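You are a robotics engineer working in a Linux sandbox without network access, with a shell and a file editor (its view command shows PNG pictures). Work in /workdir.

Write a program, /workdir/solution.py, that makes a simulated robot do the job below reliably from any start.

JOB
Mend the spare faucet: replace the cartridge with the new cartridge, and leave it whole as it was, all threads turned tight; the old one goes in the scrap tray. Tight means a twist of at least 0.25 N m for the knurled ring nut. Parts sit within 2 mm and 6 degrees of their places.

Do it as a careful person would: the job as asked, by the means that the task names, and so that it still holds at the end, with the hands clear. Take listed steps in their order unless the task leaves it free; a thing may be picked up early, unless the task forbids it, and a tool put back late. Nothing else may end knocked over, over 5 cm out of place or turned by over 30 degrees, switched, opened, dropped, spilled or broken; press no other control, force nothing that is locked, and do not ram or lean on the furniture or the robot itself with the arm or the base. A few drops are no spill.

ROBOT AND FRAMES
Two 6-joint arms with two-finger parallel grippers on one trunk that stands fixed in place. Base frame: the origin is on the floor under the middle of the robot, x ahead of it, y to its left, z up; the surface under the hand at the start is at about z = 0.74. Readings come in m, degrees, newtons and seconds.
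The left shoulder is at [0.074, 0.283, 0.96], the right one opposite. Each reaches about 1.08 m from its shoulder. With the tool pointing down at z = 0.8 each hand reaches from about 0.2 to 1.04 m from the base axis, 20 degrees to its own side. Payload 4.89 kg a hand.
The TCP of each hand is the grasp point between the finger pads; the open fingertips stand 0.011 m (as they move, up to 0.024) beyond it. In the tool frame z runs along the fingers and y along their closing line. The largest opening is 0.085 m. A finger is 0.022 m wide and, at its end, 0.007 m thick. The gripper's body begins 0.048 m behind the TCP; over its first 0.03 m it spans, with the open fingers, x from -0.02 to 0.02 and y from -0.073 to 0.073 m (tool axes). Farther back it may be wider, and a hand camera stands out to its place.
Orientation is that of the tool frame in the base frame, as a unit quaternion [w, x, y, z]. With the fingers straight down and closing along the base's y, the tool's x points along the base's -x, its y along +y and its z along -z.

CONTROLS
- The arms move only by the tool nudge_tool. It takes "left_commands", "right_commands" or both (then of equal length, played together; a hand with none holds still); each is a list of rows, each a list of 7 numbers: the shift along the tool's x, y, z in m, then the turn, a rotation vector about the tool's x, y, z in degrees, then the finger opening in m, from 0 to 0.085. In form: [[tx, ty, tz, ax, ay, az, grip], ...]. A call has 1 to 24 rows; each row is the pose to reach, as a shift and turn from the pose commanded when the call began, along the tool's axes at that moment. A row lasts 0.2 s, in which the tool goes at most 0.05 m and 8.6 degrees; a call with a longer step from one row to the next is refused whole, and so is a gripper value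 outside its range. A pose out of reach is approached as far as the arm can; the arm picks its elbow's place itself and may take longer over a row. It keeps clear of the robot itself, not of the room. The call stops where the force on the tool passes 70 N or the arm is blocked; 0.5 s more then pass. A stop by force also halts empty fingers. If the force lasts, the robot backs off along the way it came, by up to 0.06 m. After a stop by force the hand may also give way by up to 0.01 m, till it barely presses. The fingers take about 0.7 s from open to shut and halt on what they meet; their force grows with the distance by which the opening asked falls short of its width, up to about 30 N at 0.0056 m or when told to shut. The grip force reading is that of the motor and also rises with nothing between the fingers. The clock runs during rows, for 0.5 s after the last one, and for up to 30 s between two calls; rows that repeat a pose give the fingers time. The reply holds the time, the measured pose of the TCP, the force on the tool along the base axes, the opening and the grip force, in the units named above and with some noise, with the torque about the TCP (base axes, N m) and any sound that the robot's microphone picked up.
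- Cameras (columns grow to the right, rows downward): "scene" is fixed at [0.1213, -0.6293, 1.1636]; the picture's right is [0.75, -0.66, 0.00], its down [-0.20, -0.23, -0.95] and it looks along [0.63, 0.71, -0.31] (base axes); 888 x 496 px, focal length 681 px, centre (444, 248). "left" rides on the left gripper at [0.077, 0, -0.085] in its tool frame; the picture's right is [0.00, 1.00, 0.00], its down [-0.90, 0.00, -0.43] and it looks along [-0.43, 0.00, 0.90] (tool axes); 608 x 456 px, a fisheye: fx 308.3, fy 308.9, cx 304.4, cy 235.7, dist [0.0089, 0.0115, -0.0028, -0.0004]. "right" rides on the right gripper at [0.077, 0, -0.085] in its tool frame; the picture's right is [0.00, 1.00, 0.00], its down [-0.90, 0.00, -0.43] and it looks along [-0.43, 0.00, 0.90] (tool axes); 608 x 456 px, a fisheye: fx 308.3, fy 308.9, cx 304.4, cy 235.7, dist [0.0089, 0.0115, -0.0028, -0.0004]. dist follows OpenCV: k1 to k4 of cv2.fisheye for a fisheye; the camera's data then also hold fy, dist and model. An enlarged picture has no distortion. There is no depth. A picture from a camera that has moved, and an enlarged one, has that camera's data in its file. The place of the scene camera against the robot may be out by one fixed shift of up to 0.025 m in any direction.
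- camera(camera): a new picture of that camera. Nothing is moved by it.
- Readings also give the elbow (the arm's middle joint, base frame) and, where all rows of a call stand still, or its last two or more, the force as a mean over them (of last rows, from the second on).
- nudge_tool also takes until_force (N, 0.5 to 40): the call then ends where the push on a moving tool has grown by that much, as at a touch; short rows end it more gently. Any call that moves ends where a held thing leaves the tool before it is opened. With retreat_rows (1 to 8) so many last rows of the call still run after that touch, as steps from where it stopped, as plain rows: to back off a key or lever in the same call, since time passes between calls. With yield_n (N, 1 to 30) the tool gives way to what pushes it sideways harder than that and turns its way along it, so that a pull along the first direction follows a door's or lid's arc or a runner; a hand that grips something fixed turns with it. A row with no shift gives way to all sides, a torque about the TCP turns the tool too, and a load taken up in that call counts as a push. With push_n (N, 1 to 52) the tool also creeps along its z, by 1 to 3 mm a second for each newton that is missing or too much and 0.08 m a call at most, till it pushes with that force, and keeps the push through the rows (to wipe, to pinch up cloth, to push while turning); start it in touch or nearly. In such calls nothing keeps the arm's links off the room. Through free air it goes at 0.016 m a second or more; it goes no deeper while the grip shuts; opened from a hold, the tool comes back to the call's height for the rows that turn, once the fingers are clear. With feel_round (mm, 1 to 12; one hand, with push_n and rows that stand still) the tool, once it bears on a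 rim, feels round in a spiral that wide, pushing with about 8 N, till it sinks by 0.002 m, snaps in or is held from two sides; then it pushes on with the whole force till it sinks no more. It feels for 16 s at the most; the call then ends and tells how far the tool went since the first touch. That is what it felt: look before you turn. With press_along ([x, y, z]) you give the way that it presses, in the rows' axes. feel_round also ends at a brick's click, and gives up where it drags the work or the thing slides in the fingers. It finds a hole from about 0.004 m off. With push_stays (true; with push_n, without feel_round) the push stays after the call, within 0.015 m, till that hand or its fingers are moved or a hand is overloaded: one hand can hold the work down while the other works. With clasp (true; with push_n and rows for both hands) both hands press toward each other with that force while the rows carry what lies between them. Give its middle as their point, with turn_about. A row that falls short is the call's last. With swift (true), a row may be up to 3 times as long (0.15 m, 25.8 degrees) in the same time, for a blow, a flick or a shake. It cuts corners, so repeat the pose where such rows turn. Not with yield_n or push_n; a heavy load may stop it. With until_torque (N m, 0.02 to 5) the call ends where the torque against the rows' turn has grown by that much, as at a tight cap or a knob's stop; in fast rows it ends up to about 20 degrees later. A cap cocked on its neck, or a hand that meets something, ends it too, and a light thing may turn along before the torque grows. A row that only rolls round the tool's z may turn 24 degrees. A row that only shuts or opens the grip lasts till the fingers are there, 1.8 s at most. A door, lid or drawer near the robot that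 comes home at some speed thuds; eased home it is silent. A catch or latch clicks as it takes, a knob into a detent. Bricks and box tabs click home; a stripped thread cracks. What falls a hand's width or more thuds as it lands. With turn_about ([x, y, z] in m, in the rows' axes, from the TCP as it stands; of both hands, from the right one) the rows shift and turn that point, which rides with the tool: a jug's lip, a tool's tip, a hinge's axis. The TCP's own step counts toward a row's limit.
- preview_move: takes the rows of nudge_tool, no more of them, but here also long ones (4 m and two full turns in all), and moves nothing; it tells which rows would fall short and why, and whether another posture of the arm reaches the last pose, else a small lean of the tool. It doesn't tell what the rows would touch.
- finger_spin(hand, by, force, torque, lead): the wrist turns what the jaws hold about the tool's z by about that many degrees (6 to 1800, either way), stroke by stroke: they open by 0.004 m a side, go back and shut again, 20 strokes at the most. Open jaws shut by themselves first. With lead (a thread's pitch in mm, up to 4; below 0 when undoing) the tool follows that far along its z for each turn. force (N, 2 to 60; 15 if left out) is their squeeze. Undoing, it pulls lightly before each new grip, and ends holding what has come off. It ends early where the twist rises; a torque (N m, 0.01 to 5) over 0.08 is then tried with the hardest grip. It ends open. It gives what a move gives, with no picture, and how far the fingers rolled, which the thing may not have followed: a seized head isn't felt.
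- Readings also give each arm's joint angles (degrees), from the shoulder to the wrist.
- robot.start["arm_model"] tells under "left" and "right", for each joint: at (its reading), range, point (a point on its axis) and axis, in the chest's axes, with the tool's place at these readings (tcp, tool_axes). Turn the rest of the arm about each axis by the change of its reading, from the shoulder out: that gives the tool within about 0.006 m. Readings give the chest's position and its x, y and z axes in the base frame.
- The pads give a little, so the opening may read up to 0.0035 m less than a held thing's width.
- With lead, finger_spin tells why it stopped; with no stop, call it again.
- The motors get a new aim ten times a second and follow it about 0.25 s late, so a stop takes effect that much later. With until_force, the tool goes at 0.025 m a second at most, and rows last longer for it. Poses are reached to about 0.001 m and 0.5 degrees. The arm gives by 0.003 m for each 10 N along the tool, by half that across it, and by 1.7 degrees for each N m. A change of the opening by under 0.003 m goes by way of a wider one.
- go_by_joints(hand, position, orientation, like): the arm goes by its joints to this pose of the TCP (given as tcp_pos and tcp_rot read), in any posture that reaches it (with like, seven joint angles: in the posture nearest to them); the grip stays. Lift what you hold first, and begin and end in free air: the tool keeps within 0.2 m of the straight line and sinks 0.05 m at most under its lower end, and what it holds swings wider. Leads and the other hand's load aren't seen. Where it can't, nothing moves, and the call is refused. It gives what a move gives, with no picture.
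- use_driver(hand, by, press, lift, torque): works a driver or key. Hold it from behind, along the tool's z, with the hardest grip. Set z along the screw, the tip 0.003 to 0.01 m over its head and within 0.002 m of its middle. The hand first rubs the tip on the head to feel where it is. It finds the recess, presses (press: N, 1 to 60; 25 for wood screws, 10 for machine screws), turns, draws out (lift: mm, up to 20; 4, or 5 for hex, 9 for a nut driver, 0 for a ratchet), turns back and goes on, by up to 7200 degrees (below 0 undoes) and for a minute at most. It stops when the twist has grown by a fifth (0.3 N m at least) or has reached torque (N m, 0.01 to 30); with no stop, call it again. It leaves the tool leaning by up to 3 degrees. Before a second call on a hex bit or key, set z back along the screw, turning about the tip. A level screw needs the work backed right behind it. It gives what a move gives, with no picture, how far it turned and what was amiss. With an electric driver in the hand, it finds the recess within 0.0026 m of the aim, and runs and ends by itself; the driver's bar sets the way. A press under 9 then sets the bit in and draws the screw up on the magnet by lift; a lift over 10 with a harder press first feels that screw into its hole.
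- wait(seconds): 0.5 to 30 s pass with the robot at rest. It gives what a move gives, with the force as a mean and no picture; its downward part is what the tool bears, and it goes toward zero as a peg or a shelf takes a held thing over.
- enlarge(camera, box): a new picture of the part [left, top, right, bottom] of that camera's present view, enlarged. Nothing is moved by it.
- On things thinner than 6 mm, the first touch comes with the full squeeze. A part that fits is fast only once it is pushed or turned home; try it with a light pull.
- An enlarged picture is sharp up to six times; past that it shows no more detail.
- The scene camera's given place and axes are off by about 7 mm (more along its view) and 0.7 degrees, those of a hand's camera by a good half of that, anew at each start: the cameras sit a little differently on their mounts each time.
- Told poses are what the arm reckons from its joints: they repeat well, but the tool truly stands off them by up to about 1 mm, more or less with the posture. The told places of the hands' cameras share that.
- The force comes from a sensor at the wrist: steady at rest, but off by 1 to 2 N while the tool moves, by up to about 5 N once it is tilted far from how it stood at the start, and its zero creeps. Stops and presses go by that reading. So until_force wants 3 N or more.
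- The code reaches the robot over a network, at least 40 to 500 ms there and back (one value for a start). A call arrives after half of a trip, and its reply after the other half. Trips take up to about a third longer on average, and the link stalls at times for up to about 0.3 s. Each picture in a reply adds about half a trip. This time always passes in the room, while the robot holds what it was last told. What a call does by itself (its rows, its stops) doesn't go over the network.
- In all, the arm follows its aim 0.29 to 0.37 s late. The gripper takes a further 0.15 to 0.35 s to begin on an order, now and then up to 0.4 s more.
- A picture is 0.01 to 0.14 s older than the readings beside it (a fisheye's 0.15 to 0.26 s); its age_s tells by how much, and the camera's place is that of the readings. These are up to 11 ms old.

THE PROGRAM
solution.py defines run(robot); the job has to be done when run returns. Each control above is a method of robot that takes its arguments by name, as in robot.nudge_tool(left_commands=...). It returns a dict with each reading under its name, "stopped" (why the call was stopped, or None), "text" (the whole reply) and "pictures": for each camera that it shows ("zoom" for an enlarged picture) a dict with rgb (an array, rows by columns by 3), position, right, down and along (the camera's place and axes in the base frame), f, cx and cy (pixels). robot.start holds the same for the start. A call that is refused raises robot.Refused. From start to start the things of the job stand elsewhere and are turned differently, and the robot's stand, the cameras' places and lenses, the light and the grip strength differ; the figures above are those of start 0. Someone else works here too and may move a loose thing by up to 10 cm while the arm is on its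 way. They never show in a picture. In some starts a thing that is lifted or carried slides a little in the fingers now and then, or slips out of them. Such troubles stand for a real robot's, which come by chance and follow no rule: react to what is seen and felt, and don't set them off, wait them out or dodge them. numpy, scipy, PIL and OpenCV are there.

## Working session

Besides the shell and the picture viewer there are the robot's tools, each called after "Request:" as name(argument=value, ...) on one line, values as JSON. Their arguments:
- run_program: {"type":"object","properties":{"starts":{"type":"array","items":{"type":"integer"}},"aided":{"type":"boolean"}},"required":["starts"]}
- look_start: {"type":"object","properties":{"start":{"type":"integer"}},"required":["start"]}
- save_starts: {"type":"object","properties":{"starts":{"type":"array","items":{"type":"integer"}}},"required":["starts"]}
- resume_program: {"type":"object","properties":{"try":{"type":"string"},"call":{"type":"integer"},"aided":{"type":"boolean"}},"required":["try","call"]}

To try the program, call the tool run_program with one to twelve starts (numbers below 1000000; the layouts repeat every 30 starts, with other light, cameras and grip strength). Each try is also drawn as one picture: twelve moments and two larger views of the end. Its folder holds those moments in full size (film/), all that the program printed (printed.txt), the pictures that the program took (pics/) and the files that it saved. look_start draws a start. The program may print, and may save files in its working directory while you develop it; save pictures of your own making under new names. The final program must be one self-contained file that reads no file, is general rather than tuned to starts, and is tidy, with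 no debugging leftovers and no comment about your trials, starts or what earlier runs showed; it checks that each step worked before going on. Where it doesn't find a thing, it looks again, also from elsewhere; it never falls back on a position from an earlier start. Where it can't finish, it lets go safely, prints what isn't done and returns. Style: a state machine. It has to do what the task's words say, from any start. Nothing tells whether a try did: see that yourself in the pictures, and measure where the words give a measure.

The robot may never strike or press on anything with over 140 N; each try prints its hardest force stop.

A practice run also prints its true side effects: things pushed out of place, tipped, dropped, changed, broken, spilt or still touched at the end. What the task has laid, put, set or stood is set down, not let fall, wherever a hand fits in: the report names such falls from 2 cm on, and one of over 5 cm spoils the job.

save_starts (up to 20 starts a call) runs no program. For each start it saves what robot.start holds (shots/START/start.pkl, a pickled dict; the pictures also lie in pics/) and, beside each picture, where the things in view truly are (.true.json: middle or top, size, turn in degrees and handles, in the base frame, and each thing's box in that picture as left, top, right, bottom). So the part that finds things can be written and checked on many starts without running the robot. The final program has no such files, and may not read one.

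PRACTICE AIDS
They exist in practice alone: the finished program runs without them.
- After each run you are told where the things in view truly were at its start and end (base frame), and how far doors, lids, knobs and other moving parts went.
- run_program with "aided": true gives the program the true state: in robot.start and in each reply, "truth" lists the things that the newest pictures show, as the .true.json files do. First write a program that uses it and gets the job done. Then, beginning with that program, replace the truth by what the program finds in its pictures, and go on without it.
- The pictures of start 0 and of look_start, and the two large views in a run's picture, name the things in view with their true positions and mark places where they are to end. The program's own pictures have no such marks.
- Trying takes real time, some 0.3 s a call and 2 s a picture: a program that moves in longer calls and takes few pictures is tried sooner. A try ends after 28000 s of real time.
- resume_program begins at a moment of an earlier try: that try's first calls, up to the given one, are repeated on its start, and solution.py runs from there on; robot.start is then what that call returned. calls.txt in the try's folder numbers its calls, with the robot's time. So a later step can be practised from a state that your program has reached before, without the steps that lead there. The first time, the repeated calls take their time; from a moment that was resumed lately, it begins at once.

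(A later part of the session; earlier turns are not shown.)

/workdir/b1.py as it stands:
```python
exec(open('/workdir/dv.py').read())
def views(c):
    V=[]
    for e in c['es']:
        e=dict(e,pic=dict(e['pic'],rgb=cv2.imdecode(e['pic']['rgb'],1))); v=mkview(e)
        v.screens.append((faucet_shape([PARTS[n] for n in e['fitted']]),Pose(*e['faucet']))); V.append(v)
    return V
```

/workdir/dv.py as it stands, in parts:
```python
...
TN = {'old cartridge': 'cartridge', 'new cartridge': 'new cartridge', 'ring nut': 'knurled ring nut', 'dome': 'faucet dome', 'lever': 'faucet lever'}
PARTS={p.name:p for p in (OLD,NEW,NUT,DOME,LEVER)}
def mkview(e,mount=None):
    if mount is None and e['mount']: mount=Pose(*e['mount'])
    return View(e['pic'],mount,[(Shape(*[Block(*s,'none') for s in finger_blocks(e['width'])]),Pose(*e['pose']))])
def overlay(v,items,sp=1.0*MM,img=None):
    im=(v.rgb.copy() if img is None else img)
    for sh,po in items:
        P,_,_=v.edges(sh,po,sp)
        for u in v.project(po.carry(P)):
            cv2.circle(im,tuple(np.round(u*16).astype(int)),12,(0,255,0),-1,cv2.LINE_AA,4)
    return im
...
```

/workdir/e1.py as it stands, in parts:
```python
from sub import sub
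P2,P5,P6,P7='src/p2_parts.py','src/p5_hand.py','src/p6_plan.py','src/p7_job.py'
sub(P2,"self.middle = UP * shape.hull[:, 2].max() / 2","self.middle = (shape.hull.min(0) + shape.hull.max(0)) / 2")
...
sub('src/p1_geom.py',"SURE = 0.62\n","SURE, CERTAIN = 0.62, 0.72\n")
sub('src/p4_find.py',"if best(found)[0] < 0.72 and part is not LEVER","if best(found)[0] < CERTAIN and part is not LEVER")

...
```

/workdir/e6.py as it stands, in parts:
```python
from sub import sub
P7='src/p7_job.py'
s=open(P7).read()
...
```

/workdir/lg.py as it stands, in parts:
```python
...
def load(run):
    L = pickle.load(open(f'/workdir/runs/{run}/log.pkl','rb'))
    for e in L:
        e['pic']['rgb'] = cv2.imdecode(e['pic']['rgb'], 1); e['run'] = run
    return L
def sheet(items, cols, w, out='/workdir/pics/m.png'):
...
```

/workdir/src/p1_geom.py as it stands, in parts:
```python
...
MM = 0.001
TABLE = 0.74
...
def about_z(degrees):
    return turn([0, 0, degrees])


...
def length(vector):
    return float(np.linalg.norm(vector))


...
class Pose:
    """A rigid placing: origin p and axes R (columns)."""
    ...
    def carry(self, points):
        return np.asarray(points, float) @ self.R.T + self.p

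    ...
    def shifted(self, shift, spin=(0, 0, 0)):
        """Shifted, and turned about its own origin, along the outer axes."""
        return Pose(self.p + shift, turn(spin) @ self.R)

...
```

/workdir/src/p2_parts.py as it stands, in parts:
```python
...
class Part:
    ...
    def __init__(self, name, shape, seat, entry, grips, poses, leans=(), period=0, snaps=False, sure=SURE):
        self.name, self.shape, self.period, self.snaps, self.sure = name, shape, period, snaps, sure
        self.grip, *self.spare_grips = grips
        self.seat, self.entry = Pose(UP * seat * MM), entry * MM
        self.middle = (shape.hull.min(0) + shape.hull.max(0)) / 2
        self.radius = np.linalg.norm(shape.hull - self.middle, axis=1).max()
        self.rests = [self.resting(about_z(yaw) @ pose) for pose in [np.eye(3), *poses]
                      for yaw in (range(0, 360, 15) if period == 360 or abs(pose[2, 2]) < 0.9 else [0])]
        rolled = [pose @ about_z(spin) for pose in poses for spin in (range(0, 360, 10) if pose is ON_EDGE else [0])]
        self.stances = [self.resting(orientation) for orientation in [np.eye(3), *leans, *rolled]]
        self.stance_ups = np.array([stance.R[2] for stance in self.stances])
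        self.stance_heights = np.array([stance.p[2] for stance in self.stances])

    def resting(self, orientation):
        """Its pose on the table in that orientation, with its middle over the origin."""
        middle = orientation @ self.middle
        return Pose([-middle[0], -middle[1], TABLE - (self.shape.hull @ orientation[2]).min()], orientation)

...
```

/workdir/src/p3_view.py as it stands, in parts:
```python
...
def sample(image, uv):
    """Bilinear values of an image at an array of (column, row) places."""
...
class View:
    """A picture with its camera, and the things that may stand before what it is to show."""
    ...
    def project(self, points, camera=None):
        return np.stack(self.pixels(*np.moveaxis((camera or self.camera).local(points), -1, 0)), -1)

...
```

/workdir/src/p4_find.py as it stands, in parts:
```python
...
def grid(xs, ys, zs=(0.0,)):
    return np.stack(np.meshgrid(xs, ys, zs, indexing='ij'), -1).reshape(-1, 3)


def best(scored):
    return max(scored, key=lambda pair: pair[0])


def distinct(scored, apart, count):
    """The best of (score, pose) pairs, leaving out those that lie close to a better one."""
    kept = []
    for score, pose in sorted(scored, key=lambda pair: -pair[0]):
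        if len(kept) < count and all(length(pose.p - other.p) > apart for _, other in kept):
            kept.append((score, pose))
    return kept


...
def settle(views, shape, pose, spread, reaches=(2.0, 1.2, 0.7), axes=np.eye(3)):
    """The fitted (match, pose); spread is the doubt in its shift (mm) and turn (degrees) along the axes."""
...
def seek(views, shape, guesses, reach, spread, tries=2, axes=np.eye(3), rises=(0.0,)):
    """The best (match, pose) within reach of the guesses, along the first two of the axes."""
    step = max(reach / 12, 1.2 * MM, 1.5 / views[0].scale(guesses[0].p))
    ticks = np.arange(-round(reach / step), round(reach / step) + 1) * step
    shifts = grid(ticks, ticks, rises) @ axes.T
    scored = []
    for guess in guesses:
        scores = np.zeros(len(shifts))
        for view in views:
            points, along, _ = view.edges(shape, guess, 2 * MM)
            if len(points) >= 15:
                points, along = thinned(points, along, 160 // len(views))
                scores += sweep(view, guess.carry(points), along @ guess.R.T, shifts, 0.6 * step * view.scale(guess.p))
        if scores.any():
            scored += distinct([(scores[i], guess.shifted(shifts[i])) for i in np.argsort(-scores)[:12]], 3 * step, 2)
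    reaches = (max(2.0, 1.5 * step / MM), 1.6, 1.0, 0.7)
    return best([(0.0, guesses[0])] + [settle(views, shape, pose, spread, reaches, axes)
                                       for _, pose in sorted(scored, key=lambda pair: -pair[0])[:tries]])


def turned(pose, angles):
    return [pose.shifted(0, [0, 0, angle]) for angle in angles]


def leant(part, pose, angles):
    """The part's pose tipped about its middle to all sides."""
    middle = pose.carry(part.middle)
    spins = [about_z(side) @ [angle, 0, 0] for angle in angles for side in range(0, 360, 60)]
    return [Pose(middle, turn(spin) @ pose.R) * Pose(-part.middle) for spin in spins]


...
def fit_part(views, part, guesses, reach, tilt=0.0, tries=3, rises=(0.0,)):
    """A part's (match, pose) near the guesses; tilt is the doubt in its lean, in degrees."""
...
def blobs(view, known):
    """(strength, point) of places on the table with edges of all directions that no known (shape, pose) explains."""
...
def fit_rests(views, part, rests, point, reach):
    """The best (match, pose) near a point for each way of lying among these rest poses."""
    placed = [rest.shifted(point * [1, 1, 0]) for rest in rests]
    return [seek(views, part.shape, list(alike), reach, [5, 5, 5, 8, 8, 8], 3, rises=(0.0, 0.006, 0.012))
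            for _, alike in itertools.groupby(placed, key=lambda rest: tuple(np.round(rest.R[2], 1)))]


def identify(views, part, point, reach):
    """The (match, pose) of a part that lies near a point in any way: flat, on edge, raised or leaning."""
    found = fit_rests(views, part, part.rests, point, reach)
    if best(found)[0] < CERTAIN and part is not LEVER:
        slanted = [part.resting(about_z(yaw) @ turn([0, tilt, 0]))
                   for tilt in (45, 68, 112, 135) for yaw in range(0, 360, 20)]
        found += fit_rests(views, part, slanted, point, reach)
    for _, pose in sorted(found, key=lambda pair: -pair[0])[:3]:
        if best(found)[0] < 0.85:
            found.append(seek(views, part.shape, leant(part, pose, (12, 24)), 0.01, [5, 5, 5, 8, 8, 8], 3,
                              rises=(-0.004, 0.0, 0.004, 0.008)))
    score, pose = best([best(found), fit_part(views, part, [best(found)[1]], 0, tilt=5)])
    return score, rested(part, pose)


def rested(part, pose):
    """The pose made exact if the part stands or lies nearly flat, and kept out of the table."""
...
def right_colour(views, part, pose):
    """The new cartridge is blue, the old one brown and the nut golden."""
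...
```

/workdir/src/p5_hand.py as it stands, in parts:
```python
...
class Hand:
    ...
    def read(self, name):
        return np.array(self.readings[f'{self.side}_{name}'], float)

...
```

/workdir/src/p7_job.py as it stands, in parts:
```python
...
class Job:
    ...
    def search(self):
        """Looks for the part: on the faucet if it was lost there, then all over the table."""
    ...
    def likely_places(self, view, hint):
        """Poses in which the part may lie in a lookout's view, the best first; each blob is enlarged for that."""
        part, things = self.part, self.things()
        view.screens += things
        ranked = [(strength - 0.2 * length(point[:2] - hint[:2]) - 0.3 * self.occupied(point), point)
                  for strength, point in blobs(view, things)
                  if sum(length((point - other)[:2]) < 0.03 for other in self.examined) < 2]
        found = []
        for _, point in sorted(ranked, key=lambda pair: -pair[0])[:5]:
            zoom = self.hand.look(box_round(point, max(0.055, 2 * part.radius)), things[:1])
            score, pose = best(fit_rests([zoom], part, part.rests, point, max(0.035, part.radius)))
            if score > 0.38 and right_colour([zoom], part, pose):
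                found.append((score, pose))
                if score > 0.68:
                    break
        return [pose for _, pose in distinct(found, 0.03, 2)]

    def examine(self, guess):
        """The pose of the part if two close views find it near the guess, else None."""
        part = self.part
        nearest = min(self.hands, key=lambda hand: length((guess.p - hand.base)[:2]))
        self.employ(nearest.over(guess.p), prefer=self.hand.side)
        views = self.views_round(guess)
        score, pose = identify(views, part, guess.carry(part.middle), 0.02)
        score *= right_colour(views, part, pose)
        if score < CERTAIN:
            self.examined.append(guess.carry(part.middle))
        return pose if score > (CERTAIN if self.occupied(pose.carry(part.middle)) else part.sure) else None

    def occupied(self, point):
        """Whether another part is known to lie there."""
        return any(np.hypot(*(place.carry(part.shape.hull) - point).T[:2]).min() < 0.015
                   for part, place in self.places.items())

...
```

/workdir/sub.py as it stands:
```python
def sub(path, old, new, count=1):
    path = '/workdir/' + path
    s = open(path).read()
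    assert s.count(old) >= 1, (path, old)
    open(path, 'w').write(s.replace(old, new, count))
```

```bash
cd /workdir && cat > b0.py <<'EOF'
exec(open('/workdir/b1.py').read())
import re
out=[]
def centre(e):
    pic=e['pic']; n=cv2.imdecode(pic['rgb'],1).shape
    v=View(dict(pic,rgb=np.zeros(n,np.uint8)),Pose(*e['mount']) if e['mount'] else None)
    ray=v.camera.R@[(n[1]/2-v.centre[0])/v.focal[0],(n[0]/2-v.centre[1])/v.focal[1],1]
    return v.camera.p+ray*(0.76-v.camera.p[2])/ray[2]
rng=np.random.default_rng(0); seen=collections.Counter()
for d in sorted(glob.glob('/workdir/runs/02[5-9]_*')+glob.glob('/workdir/runs/03*')):
    run=d.split('/')[-1]
    try: lines=open(d+'/dev.txt').read().splitlines(); L=pickle.load(open(d+'/log.pkl','rb'))
    except Exception: continue
    last=None; gl=[]
    for l in lines:
        m=re.search(r'look (\d+) \w+ (\w+)',l)
        if m:
            last=int(m.group(1))
            if m[2]=='wide': gl=[]
        m=re.search(r'glance (.*?) (-?0\.\d+) \((\S+) (\S+) (\S+) ',l)
        if m: gl.append((last,float(m[2]),np.array([float(m[k]) for k in (3,4,5)])*MM))
        m=re.search(r'(IDENT) (.*?) (-?0\.\d+) .*T\[\[(.*?)\]',l)
        if m and gl:
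            es=[L[k] for k in (last-1,last)]; p=PARTS[m[2]]
            pt=np.mean([centre(e) for e in es],0); t=es[-1]['truth'][TN[p.name]]
            true=bool(np.linalg.norm((pt-t['centre'])[:2])<0.03); old=float(m[3])
            if not true and not (old>0.55 or rng.random()<0.1): continue
            if true and old>0.8 and rng.random()<0.5: continue
            no,sc,gp=min(gl,key=lambda g:length((g[2]-pt)[:2])-0.02*g[1])
            z=views(dict(es=[L[no]]))
            s,guess=best(fit_rests(z,p,p.rests,centre(L[no]),max(0.035,p.radius)))
            if length((guess.carry(p.middle)-pt)[:2])>0.035: continue
            out.append(dict(run=run,no=last,part=p.name,es=es,guess=(guess.p,guess.R),gs=s,truth=t,old=old,true=true))
print(collections.Counter((c['part'],c['true']) for c in out))
pickle.dump(out,open('ident2.pkl','wb'))
for c in out:
    if c['true'] and c['old']<0.72:
        g=Pose(*c['guess']); print(c['run'],c['no'],c['part'],c['old'],'glance %.2f'%c['gs'],c['truth']['tilt'],'%.0f'%g.tilt,((g.carry(PARTS[c['part']].middle)-c['truth']['centre'])*1000).round())
EOF
time python3 b0.py
```

```text
Counter({('dome', True): 50, ('lever', True): 30, ('dome', False): 24, ('new cartridge', True): 20, ('ring nut', True): 8, ('lever', False): 6, ('old cartridge', True): 4})
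027_start76 59 dome 0.66 glance 0.87 0 2 [-3. -1.  2.]
031_start103 25 lever 0.6 glance 0.79 0 1 [-2. -1.  6.]
031_start103 30 lever 0.49 glance 0.82 0 1 [2. 0. 6.]
031_start103 32 lever 0.67 glance 0.82 0 1 [2. 0. 6.]
031_start103 49 lever 0.66 glance 0.83 0 1 [1. 2. 2.]
031_start103 53 lever 0.66 glance 0.64 0 0 [-1. -0.  2.]
031_start103 82 lever 0.68 glance 0.69 0 1 [4. 4. 6.]
031_start103 93 lever 0.65 glance 0.73 0 2 [-1.  9.  6.]
031_start103 107 lever 0.7 glance 0.80 0 2 [-0.  1.  0.]
031_start90 76 lever 0.7 glance 0.60 89 90 [-3. -1.  1.]
031_start91 31 dome 0.51 glance 0.41 90 91 [ 6. -6.  3.]
031_start91 37 dome 0.51 glance 0.73 90 88 [-5.  1.  6.]
031_start95 71 dome 0.48 glance 0.51 90 92 [  1. -21.  -1.]
031_start95 87 dome 0.43 glance 0.77 90 90 [3. 2. 9.]
031_start95 95 dome 0.42 glance 0.46 90 91 [ 2.  3. 11.]
031_start95 167 dome 0.39 glance 0.51 90 93 [ -2. -23.  10.]
031_start95 181 dome 0.42 glance 0.77 90 90 [3. 2. 6.]
031_start95 189 dome 0.43 glance 0.54 90 93 [ 5. -3.  1.]
031_start95 261 dome 0.39 glance 0.54 90 95 [ -2. -22.  10.]
031_start95 273 dome 0.4 glance 0.88 90 90 [2. 1. 5.]
031_start95 283 dome 0.42 glance 0.83 90 89 [0. 1. 0.]
real	5m40.684s
user	5m38.958s
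sys	0m1.352s
```

```bash
cd /workdir && cat > b4.py <<'EOF'
exec(open('/workdir/b1.py').read())
cv2.setNumThreads(1)
C=[c for c in pickle.load(open('ident2.pkl','rb')) if c['true'] and c['old']<0.72]
C=C[int(sys.argv[1])::2]
for c in C:
    V=views(c); p=PARTS[c['part']]; g=Pose(*c['guess']); t=np.array(c['truth']['centre']); pt=g.carry(p.middle)
    res=[]
    def rep(tag,f,t0):
        s,q=best([f,fit_part(V,p,[f[1]],0,tilt=5)])
        res.append('%s %.2f/%.2f e%.0f t%.0f %.1fs'%(tag,f[0],s,1000*length(q.carry(p.middle)-t),q.tilt,time.process_time()-t0))
    rests=[r.shifted(pt*[1,1,0]) for r in p.rests if abs(r.tilt-c['truth']['tilt'])<20]
    for tries in (3,12):
        t0=time.process_time(); rep('n%d'%tries,seek(V,p.shape,rests,0.02,[5,5,5,8,8,8],tries,rises=(0,0.006,0.012)),t0)
    t0=time.process_time(); rep('fine',seek(V,p.shape,rests,0.02,[5,5,5,8,8,8],6,rises=(0,0.003,0.006,0.009)),t0)
    t0=time.process_time(); rep('seed',seek(V,p.shape,turned(g,(-6,0,6)),0.012,[5,5,5,8,8,8],4,rises=np.arange(-9,4,3)*MM),t0)
    print(c['run'][-3:],c['no'],c['part'],c['old'],' | '.join(res),flush=True)
EOF
export OMP_NUM_THREADS=1 OPENBLAS_NUM_THREADS=1; (python3 b4.py 0 > o1.txt & python3 b4.py 1 > o2.txt; wait); cat o1.txt o2.txt
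```

```text
t76 59 dome 0.66 n3 0.66/0.81 e3 t2 0.8s | n12 0.66/0.81 e3 t2 0.7s | fine 0.66/0.81 e3 t2 0.7s | seed 0.65/0.86 e3 t1 1.0s
103 30 lever 0.49 n3 0.59/0.80 e2 t3 3.0s | n12 0.59/0.80 e2 t3 4.3s | fine 0.59/0.80 e2 t3 3.6s | seed 0.66/0.79 e3 t3 1.8s
103 49 lever 0.66 n3 0.59/0.77 e2 t3 3.0s | n12 0.59/0.77 e2 t3 4.2s | fine 0.59/0.77 e2 t3 3.1s | seed 0.68/0.78 e3 t4 1.6s
103 82 lever 0.68 n3 0.61/0.82 e2 t2 2.6s | n12 0.61/0.82 e2 t2 3.9s | fine 0.61/0.82 e2 t2 3.1s | seed 0.76/0.80 e3 t3 1.5s
103 107 lever 0.7 n3 0.65/0.82 e2 t2 1.9s | n12 0.65/0.82 e2 t2 3.1s | fine 0.65/0.82 e2 t2 2.3s | seed 0.74/0.78 e3 t3 1.5s
t91 31 dome 0.51 n3 0.54/0.54 e8 t93 1.1s | n12 0.54/0.54 e8 t93 1.8s | fine 0.54/0.54 e8 t93 1.3s | seed 0.34/0.34 e7 t91 0.7s
t95 71 dome 0.48 n3 0.39/0.39 e9 t91 1.1s | n12 0.46/0.70 e3 t89 2.2s | fine 0.46/0.48 e5 t89 1.3s | seed 0.38/0.40 e17 t91 0.8s
t95 95 dome 0.42 n3 0.35/0.35 e8 t87 0.9s | n12 0.37/0.37 e16 t88 1.9s | fine 0.37/0.37 e16 t88 1.4s | seed 0.48/0.48 e8 t92 0.8s
t95 181 dome 0.42 n3 0.37/0.37 e15 t91 1.1s | n12 0.39/0.39 e14 t91 2.0s | fine 0.39/0.39 e14 t91 1.5s | seed 0.77/0.83 e1 t89 0.9s
t95 261 dome 0.39 n3 0.45/0.48 e6 t89 1.1s | n12 0.47/0.50 e6 t90 1.8s | fine 0.45/0.48 e6 t89 1.3s | seed 0.34/0.34 e15 t93 0.5s
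t95 283 dome 0.42 n3 0.35/0.35 e8 t87 0.9s | n12 0.37/0.40 e15 t91 2.0s | fine 0.35/0.35 e8 t87 1.1s | seed 0.82/0.83 e1 t89 0.7s
103 25 lever 0.6 n3 0.58/0.82 e3 t2 2.9s | n12 0.58/0.82 e3 t2 4.3s | fine 0.58/0.82 e3 t2 3.5s | seed 0.69/0.79 e3 t3 1.8s
103 32 lever 0.67 n3 0.62/0.82 e2 t3 3.1s | n12 0.62/0.82 e2 t3 4.4s | fine 0.62/0.82 e2 t3 3.2s | seed 0.67/0.81 e2 t3 1.6s
103 53 lever 0.66 n3 0.56/0.80 e2 t3 2.7s | n12 0.56/0.80 e2 t3 3.9s | fine 0.56/0.80 e2 t3 3.1s | seed 0.75/0.80 e2 t3 1.5s
103 93 lever 0.65 n3 0.57/0.77 e2 t3 2.6s | n12 0.57/0.77 e2 t3 3.7s | fine 0.57/0.77 e2 t3 3.1s | seed 0.67/0.70 e5 t6 1.5s
t90 76 lever 0.7 n3 0.49/0.64 e10 t90 3.5s | n12 0.49/0.64 e10 t90 4.6s | fine 0.49/0.64 e10 t90 4.0s | seed 0.80/0.82 e1 t89 2.2s
t91 37 dome 0.51 n3 0.55/0.55 e8 t91 1.1s | n12 0.55/0.55 e8 t91 2.0s | fine 0.55/0.55 e8 t91 1.4s | seed 0.77/0.78 e2 t89 0.7s
t95 87 dome 0.43 n3 0.36/0.36 e13 t90 1.1s | n12 0.36/0.36 e14 t91 1.8s | fine 0.36/0.36 e13 t90 1.3s | seed 0.83/0.84 e1 t89 0.7s
t95 167 dome 0.39 n3 0.46/0.47 e7 t89 1.0s | n12 0.46/0.47 e7 t89 1.9s | fine 0.46/0.47 e7 t89 1.4s | seed 0.31/0.31 e12 t92 0.5s
t95 189 dome 0.43 n3 0.42/0.42 e15 t89 1.1s | n12 0.42/0.42 e15 t89 1.8s | fine 0.42/0.42 e15 t89 1.3s | seed 0.50/0.50 e8 t93 0.8s
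t95 273 dome 0.4 n3 0.39/0.42 e15 t89 1.4s | n12 0.39/0.42 e15 t89 2.2s | fine 0.39/0.42 e15 t89 1.7s | seed 0.83/0.85 e1 t89 0.7s
```

```bash
cd /workdir && cat > b4.py <<'EOF'
exec(open('/workdir/b1.py').read())
cv2.setNumThreads(1)
C=[c for c in pickle.load(open('ident2.pkl','rb')) if c['true'] and c['old']<0.72 and (c['part']=='dome' and c['truth']['tilt']>0 or c['run'][-2:]=='90')]
C=C[int(sys.argv[1])::2]
for c in C:
    V=views(c); p=PARTS[c['part']]; g=Pose(*c['guess']); t=np.array(c['truth']['centre']); pt=g.carry(p.middle)
    res=[]
    def rep(tag,f,t0):
        s,q=best([f,fit_part(V,p,[f[1]],0,tilt=5)])
        res.append('%s %.2f/%.2f e%.0f t%.0f %.1fs'%(tag,f[0],s,1000*length(q.carry(p.middle)-t),q.tilt,time.process_time()-t0))
    def R(step):
        bases=[r for r in p.rests if abs(r.tilt-c['truth']['tilt'])<20][::24]
        return [p.resting(about_z(y)@b.R).shifted(pt*[1,1,0]) for b in bases for y in np.arange(0,360,step)]
    for step,reach in ((7.5,0.02),(15,0.035),(10,0.028),(7.5,0.028)):
        t0=time.process_time(); rep('%g/%g'%(step,reach*1000),seek(V,p.shape,R(step),reach,[5,5,5,8,8,8],5,rises=(0,0.006,0.012)),t0)
    print(c['run'][-3:],c['no'],c['part'],c['old'],' | '.join(res),flush=True)
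EOF
export OMP_NUM_THREADS=1 OPENBLAS_NUM_THREADS=1; (python3 b4.py 0 > o1.txt & python3 b4.py 1 > o2.txt; wait); cat o1.txt o2.txt
```

```text
t90 76 lever 0.7 7.5/20 0.79/0.82 e1 t89 3.8s | 15/35 0.53/0.64 e7 t89 2.8s | 10/28 0.75/0.81 e2 t89 2.7s | 7.5/28 0.79/0.82 e1 t89 3.7s
t91 37 dome 0.51 7.5/20 0.77/0.78 e2 t89 1.5s | 15/35 0.36/0.53 e8 t95 1.4s | 10/28 0.77/0.78 e2 t89 1.4s | 7.5/28 0.77/0.78 e2 t89 1.7s
t95 87 dome 0.43 7.5/20 0.83/0.84 e1 t89 1.7s | 15/35 0.41/0.41 e13 t92 1.3s | 10/28 0.83/0.84 e1 t89 1.4s | 7.5/28 0.83/0.84 e1 t89 1.6s
t95 167 dome 0.39 7.5/20 0.50/0.55 e9 t90 1.8s | 15/35 0.38/0.38 e7 t89 1.3s | 10/28 0.66/0.72 e2 t89 1.6s | 7.5/28 0.66/0.72 e2 t89 1.8s
t95 189 dome 0.43 7.5/20 0.83/0.84 e1 t89 1.7s | 15/35 0.36/0.37 e11 t91 1.2s | 10/28 0.83/0.84 e1 t89 1.5s | 7.5/28 0.83/0.84 e1 t89 1.7s
t95 273 dome 0.4 7.5/20 0.83/0.85 e1 t89 1.7s | 15/35 0.38/0.38 e12 t92 1.2s | 10/28 0.83/0.85 e1 t89 1.4s | 7.5/28 0.83/0.85 e1 t89 1.7s
t91 31 dome 0.51 7.5/20 0.77/0.79 e2 t89 1.5s | 15/35 0.76/0.79 e2 t89 1.2s | 10/28 0.77/0.79 e2 t89 1.3s | 7.5/28 0.77/0.79 e2 t89 1.5s
t95 71 dome 0.48 7.5/20 0.49/0.55 e8 t90 1.7s | 15/35 0.38/0.39 e8 t89 1.1s | 10/28 0.65/0.71 e3 t89 1.4s | 7.5/28 0.65/0.71 e2 t89 1.6s
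t95 95 dome 0.42 7.5/20 0.79/0.84 e1 t89 1.5s | 15/35 0.37/0.40 e15 t91 1.3s | 10/28 0.79/0.84 e1 t89 1.3s | 7.5/28 0.79/0.84 e1 t89 1.6s
t95 181 dome 0.42 7.5/20 0.77/0.83 e1 t89 1.9s | 15/35 0.34/0.34 e16 t91 1.1s | 10/28 0.77/0.82 e1 t89 1.6s | 7.5/28 0.77/0.83 e1 t89 1.8s
t95 261 dome 0.39 7.5/20 0.51/0.56 e9 t90 1.9s | 15/35 0.34/0.34 e10 t89 1.1s | 10/28 0.72/0.77 e1 t89 1.5s | 7.5/28 0.72/0.76 e1 t89 1.7s
t95 283 dome 0.42 7.5/20 0.82/0.83 e1 t89 1.8s | 15/35 0.35/0.35 e17 t91 1.1s | 10/28 0.82/0.83 e1 t89 1.5s | 7.5/28 0.82/0.83 e1 t89 1.8s
```

```bash
cd /workdir && cat > e7.py <<'EOF'
from sub import sub
sub('src/p2_parts.py', "for yaw in (range(0, 360, 15) if period == 360 or abs(pose[2, 2]) < 0.9 else [0])]",
    "for yaw in (np.arange(0, 360, 7.5) if period == 360 or abs(pose[2, 2]) < 0.9 else [0])]")
sub('src/p4_find.py', '''    for _, pose in sorted(found, key=lambda pair: -pair[0])[:3]:
        if best(found)[0] < 0.85:
            found.append(seek(views, part.shape, leant(part, pose, (12, 24)), 0.01, [5, 5, 5, 8, 8, 8], 3,
                              rises=(-0.004, 0.0, 0.004, 0.008)))
    score, pose = best([best(found), fit_part(views, part, [best(found)[1]], 0, tilt=5)])
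    return score, rested(part, pose)
''', '''    for score, pose in ranked(found)[:3]:
        if score < 0.85:
            found.append(seek(views, part.shape, leant(part, pose, (12, 24)), 0.01, [5, 5, 5, 8, 8, 8], 3,
                              rises=(-0.004, 0.0, 0.004, 0.008)))
            _, pose = best([(score, pose), found[-1]])
        found.append(fit_part(views, part, [pose], 0, tilt=5))
        if best(found)[0] > 0.85:
            break
    score, pose = best(found)
    return score, rested(part, pose)
''')
sub('src/p4_find.py', '''def best(scored):
    return max(scored, key=lambda pair: pair[0])
''', '''def ranked(scored):
    return sorted(scored, key=lambda pair: -pair[0])


def best(scored):
    return ranked(scored)[0]
''')
sub('src/p4_find.py', 'for score, pose in sorted(scored, key=lambda pair: -pair[0]):', 'for score, pose in ranked(scored):')
sub('src/p4_find.py', '''    return best([(0.0, guesses[0])] + [settle(views, shape, pose, spread, reaches, axes)
                                       for _, pose in sorted(scored, key=lambda pair: -pair[0])[:tries]])
''', '''    fits = [settle(views, shape, pose, spread, reaches, axes) for _, pose in ranked(scored)[:tries]]
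    return best([(0.0, guesses[0]), *fits])
''')
sub('src/p4_find.py', "[5, 5, 5, 8, 8, 8], 3, rises=(0.0, 0.006, 0.012))", "[5, 5, 5, 8, 8, 8], 5, rises=(0.0, 0.006, 0.012))")
sub('src/p4_find.py', "for yaw in range(0, 360, 20)]\n        found +=", "for yaw in range(0, 360, 12)]\n        found +=")
sub('src/p7_job.py', '''        ranked = [(strength - 0.2 * length(point[:2] - hint[:2]) - 0.3 * self.occupied(point), point)
                  for strength, point in blobs(view, things)
                  if sum(length((point - other)[:2]) < 0.03 for other in self.examined) < 2]
        found = []
        for _, point in sorted(ranked, key=lambda pair: -pair[0])[:5]:
''', '''        spots = [(strength - 0.2 * length(point[:2] - hint[:2]) - 0.3 * self.occupied(point), point)
                 for strength, point in blobs(view, things)
                 if sum(length((point - other)[:2]) < 0.03 for other in self.examined) < 2]
        found = []
        for _, point in ranked(spots)[:5]:
''')
sub('src/p7_job.py', "identify(views, part, guess.carry(part.middle), 0.02)", "identify(views, part, guess.carry(part.middle), 0.028)")
EOF
python3 e7.py && ./build.sh dev.py && cat > b5.py <<'EOF'
exec(open('/workdir/b1.py').read())
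cv2.setNumThreads(1)
C=pickle.load(open('ident2.pkl','rb'))
C=C[int(sys.argv[1])::2]
for c in C:
    V=views(c); p=PARTS[c['part']]; g=Pose(*c['guess']); t=np.array(c['truth']['centre']); pt=g.carry(p.middle)
    t0=time.process_time(); s,q=identify(V,p,pt,0.028)
    print(c['true'],c['part'].replace(' ','_'),c['run'],c['no'],'old %.2f new %.2f'%(c['old'],s),'e%.0f t%.0f/%d %.1fs'%(1000*length(q.carry(p.middle)-t),q.tilt,c['truth']['tilt'],time.process_time()-t0), right_colour(V,p,q),flush=True)
EOF
export OMP_NUM_THREADS=1 OPENBLAS_NUM_THREADS=1; time (python3 b5.py 0 > o1.txt & python3 b5.py 1 > o2.txt; wait); cat o1.txt o2.txt | sort | awk '$1=="False" || $8<0.8 || $8<$6-0.03'
```

```text
1918 solution.py
Still running in the background as job /tmp/bash_jobs.1000/fccbd05b6a73 (pid 8303).
```

```bash
cd /workdir && cat /tmp/bash_jobs.1000/fccbd05b6a73/stdout /tmp/bash_jobs.1000/fccbd05b6a73/stderr; cat o1.txt o2.txt | awk '{t[$1" "$2]+=$11; n[$1" "$2]++} END{for(k in t) print k, n[k], t[k]/n[k]}'; cat o1.txt o2.txt | awk '$1=="True"' | awk '{split($10,a,"[t/]"); d=a[2]-a[3]; if (d>6||d<-6|| substr($9,2)+0>5) print}'
```

```text
1918 solution.py
False dome 027_start77 30 old 0.58 new 0.48 e142 t121/90 10.7s True
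False dome 027_start78 31 old 0.31 new 0.48 e432 t90/180 8.5s True
False dome 027_start78 46 old 0.64 new 0.47 e467 t71/90 9.8s True
False dome 028_start92 51 old 0.35 new 0.34 e201 t63/90 8.3s True
False dome 031_start103 270 old 0.46 new 0.45 e1137 t90/180 11.7s True
False dome 031_start103 286 old 0.35 new 0.38 e964 t72/180 12.9s True
False dome 031_start103 339 old 0.43 new 0.38 e1103 t82/180 12.6s True
False dome 031_start103 374 old 0.44 new 0.45 e1137 t90/180 11.9s True
False dome 031_start103 416 old 0.47 new 0.50 e1079 t70/180 12.3s True
False dome 031_start103 424 old 0.44 new 0.47 e957 t77/180 12.2s True
False dome 031_start104 100 old 0.40 new 0.40 e2303 t103/180 11.9s True
False dome 031_start104 148 old 0.34 new 0.33 e2201 t90/180 11.9s True
False dome 031_start104 217 old 0.38 new 0.40 e2284 t100/180 11.4s True
False dome 031_start104 325 old 0.39 new 0.41 e1767 t71/180 12.4s True
False dome 031_start104 335 old 0.39 new 0.39 e2286 t101/180 11.2s True
False dome 031_start104 391 old 0.43 new 0.48 e1403 t99/180 11.8s True
False dome 031_start104 393 old 0.65 new 0.65 e1444 t103/180 9.2s True
False dome 031_start91 107 old 0.35 new 0.34 e164 t79/90 9.2s True
False dome 031_start91 145 old 0.32 new 0.33 e280 t98/90 9.2s True
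False dome 031_start95 137 old 0.44 new 0.43 e561 t68/90 13.1s True
False dome 031_start95 139 old 0.39 new 0.42 e619 t113/90 13.5s True
False dome 031_start95 208 old 0.54 new 0.25 e239 t23/90 10.8s True
False dome 031_start95 231 old 0.42 new 0.42 e529 t90/90 13.5s True
False dome 031_start95 332 old 0.34 new 0.40 e749 t90/90 12.3s True
False lever 027_start76 11 old 0.77 new 0.80 e2 t0/0 12.9s True
False lever 028_start90 134 old 0.63 new 0.55 e430 t90/180 12.9s True
False lever 028_start90 153 old 0.59 new 0.45 e537 t100/180 11.6s True
False lever 028_start90 20 old 0.86 new 0.86 e1 t180/180 8.0s True
False lever 028_start93 21 old 0.86 new 0.56 e22 t0/0 12.1s True
False lever 028_start94 44 old 0.86 new 0.86 e1 t0/0 7.2s True
True dome 031_start103 148 old 0.79 new 0.79 e1 t0/0 14.0s True
True dome 031_start91 31 old 0.51 new 0.79 e1 t90/90 4.6s True
True dome 031_start91 37 old 0.51 new 0.78 e1 t90/90 4.5s True
True dome 031_start95 167 old 0.39 new 0.72 e1 t90/90 13.5s True
True dome 031_start95 261 old 0.39 new 0.74 e1 t90/90 12.7s True
True dome 031_start95 71 old 0.48 new 0.71 e1 t90/90 13.4s True
True lever 031_start103 25 old 0.60 new 0.79 e2 t0/0 16.2s True
True lever 031_start103 82 old 0.68 new 0.79 e2 t0/0 15.8s True
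True lever 031_start103 93 old 0.65 new 0.79 e2 t0/0 17.0s True
True old_cartridge 025_start34 63 old 0.73 new 0.76 e1 t90/90 14.2s True
True ring_nut 025_start44 23 old 0.74 new 0.78 e1 t180/180 8.5s True
True ring_nut 030_start97 40 old 0.81 new 0.74 e1 t0/0 6.6s True

real	10m8.108s
user	19m52.660s
sys	0m1.485s
False lever 6 10.7833
True old_cartridge 4 11.35
False dome 24 11.3458
True dome 50 5.094
True ring_nut 8 4.3125
True lever 30 12.56
True new_cartridge 20 7.06
```

```bash
cd /workdir && cat > b6.py <<'EOF'
exec(open('/workdir/b1.py').read())
C=[c for c in pickle.load(open('ident2.pkl','rb')) if (c['run'],c['no']) in (('028_start93',21),('031_start104',393),('030_start97',40))]
ims=[]
for c in C:
    V=views(c); p=PARTS[c['part']]; g=Pose(*c['guess']); t=np.array(c['truth']['centre']); pt=g.carry(p.middle)
    s,q=identify(V,p,pt,0.028); print(c['run'],s,(pt-t)*1000,c['gs'],g.yaw,q.yaw,c['truth'])
    ims+=[(f"{c['run'][-3:]} {c['no']} {s:.2f}",overlay(v,[(p.shape,q)],1.5*MM)) for v in V]
lg.sheet(ims,3,500)
EOF
python3 b6.py; grep -h "  part dome" runs/0{26,30}_*/dev.txt | awk '{print $4}' | sort | head -5 | tr '\n' ' '
```

```text
028_start93 0.5630345454476112 [-45.7212  -7.1219  10.1004] 0.5474144393286923 60.82534099131165 112.25175871738271 {'name': 'faucet lever', 'centre': [0.603, -0.109, 0.751], 'size': [0.044, 0.11, 0.022], 'yaw': 58.0, 'tilt': 0, 'foot_top_z': [0.74, 0.762]}
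030_start97 0.7380928528810413 [-4.8993 -0.002   5.6459] 0.8682175543774461 0.09584261437280352 -0.058396630850787334 {'name': 'knurled ring nut', 'centre': [0.56, 0.158, 0.749], 'size': [0.047, 0.047, 0.018], 'yaw': 100.0, 'tilt': 0, 'foot_top_z': [0.74, 0.758]}
031_start104 0.6468265037191008 [744.6928 985.7629 750.4571] 0.3814044314283416 0.5718405484366886 25.765503244888443 {'name': 'faucet dome', 'centre': [-0.107, -1.694, 0.016], 'size': [0.052, 0.052, 0.033], 'yaw': 127.0, 'tilt': 180, 'foot_top_z': [0.0, 0.033]}
0.19 0.83 0.83 0.85 0.85 
```

View /workdir/pics/m.png

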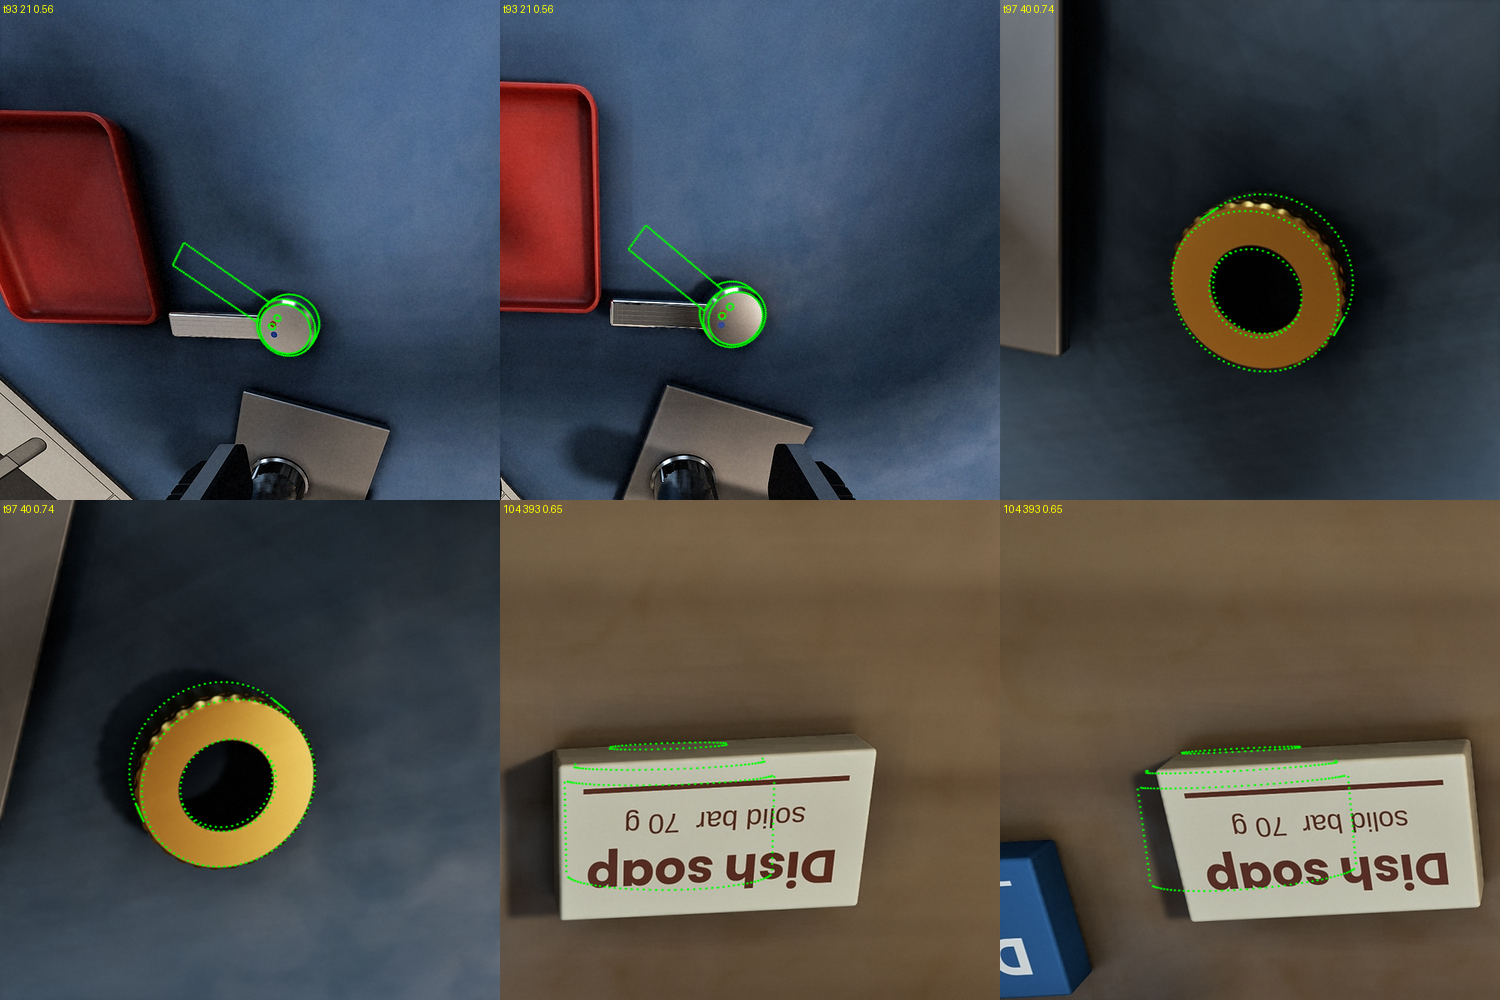

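```bash
cd /workdir; cat > b7.py <<'EOF'
exec(open('/workdir/b1.py').read())
ims=[]
for d in sorted(glob.glob('/workdir/runs/0[23][5-9,0]_*'))[::2]:
    try: L=pickle.load(open(d+'/log.pkl','rb'))
    except Exception: continue
    W=[e for e in L if e['pic'].get('model')=='fisheye' and e['pose'][0][0]<0.56 and e['mount']]
    if not W: continue
    e=min(W,key=lambda e:e['pose'][0][0]); v=mkview(dict(e,pic=dict(e['pic'],rgb=cv2.imdecode(e['pic']['rgb'],1))))
    xs=np.arange(0.15,0.5,0.002); ys=np.arange(-0.2,0.2,0.002)+e['pose'][0][1]
    top=sample(v.rgb,v.project(grid(xs,ys,[TABLE])).reshape(len(xs),len(ys),2)).copy()
    for x in (0.2,0.3,0.4): top[int((x-0.15)/0.002),::4]=(0,255,0)
    ims.append((d[-7:],top))
lg.sheet(ims,8,200)
EOF
python3 b7.py
```

```text
(no output)
```

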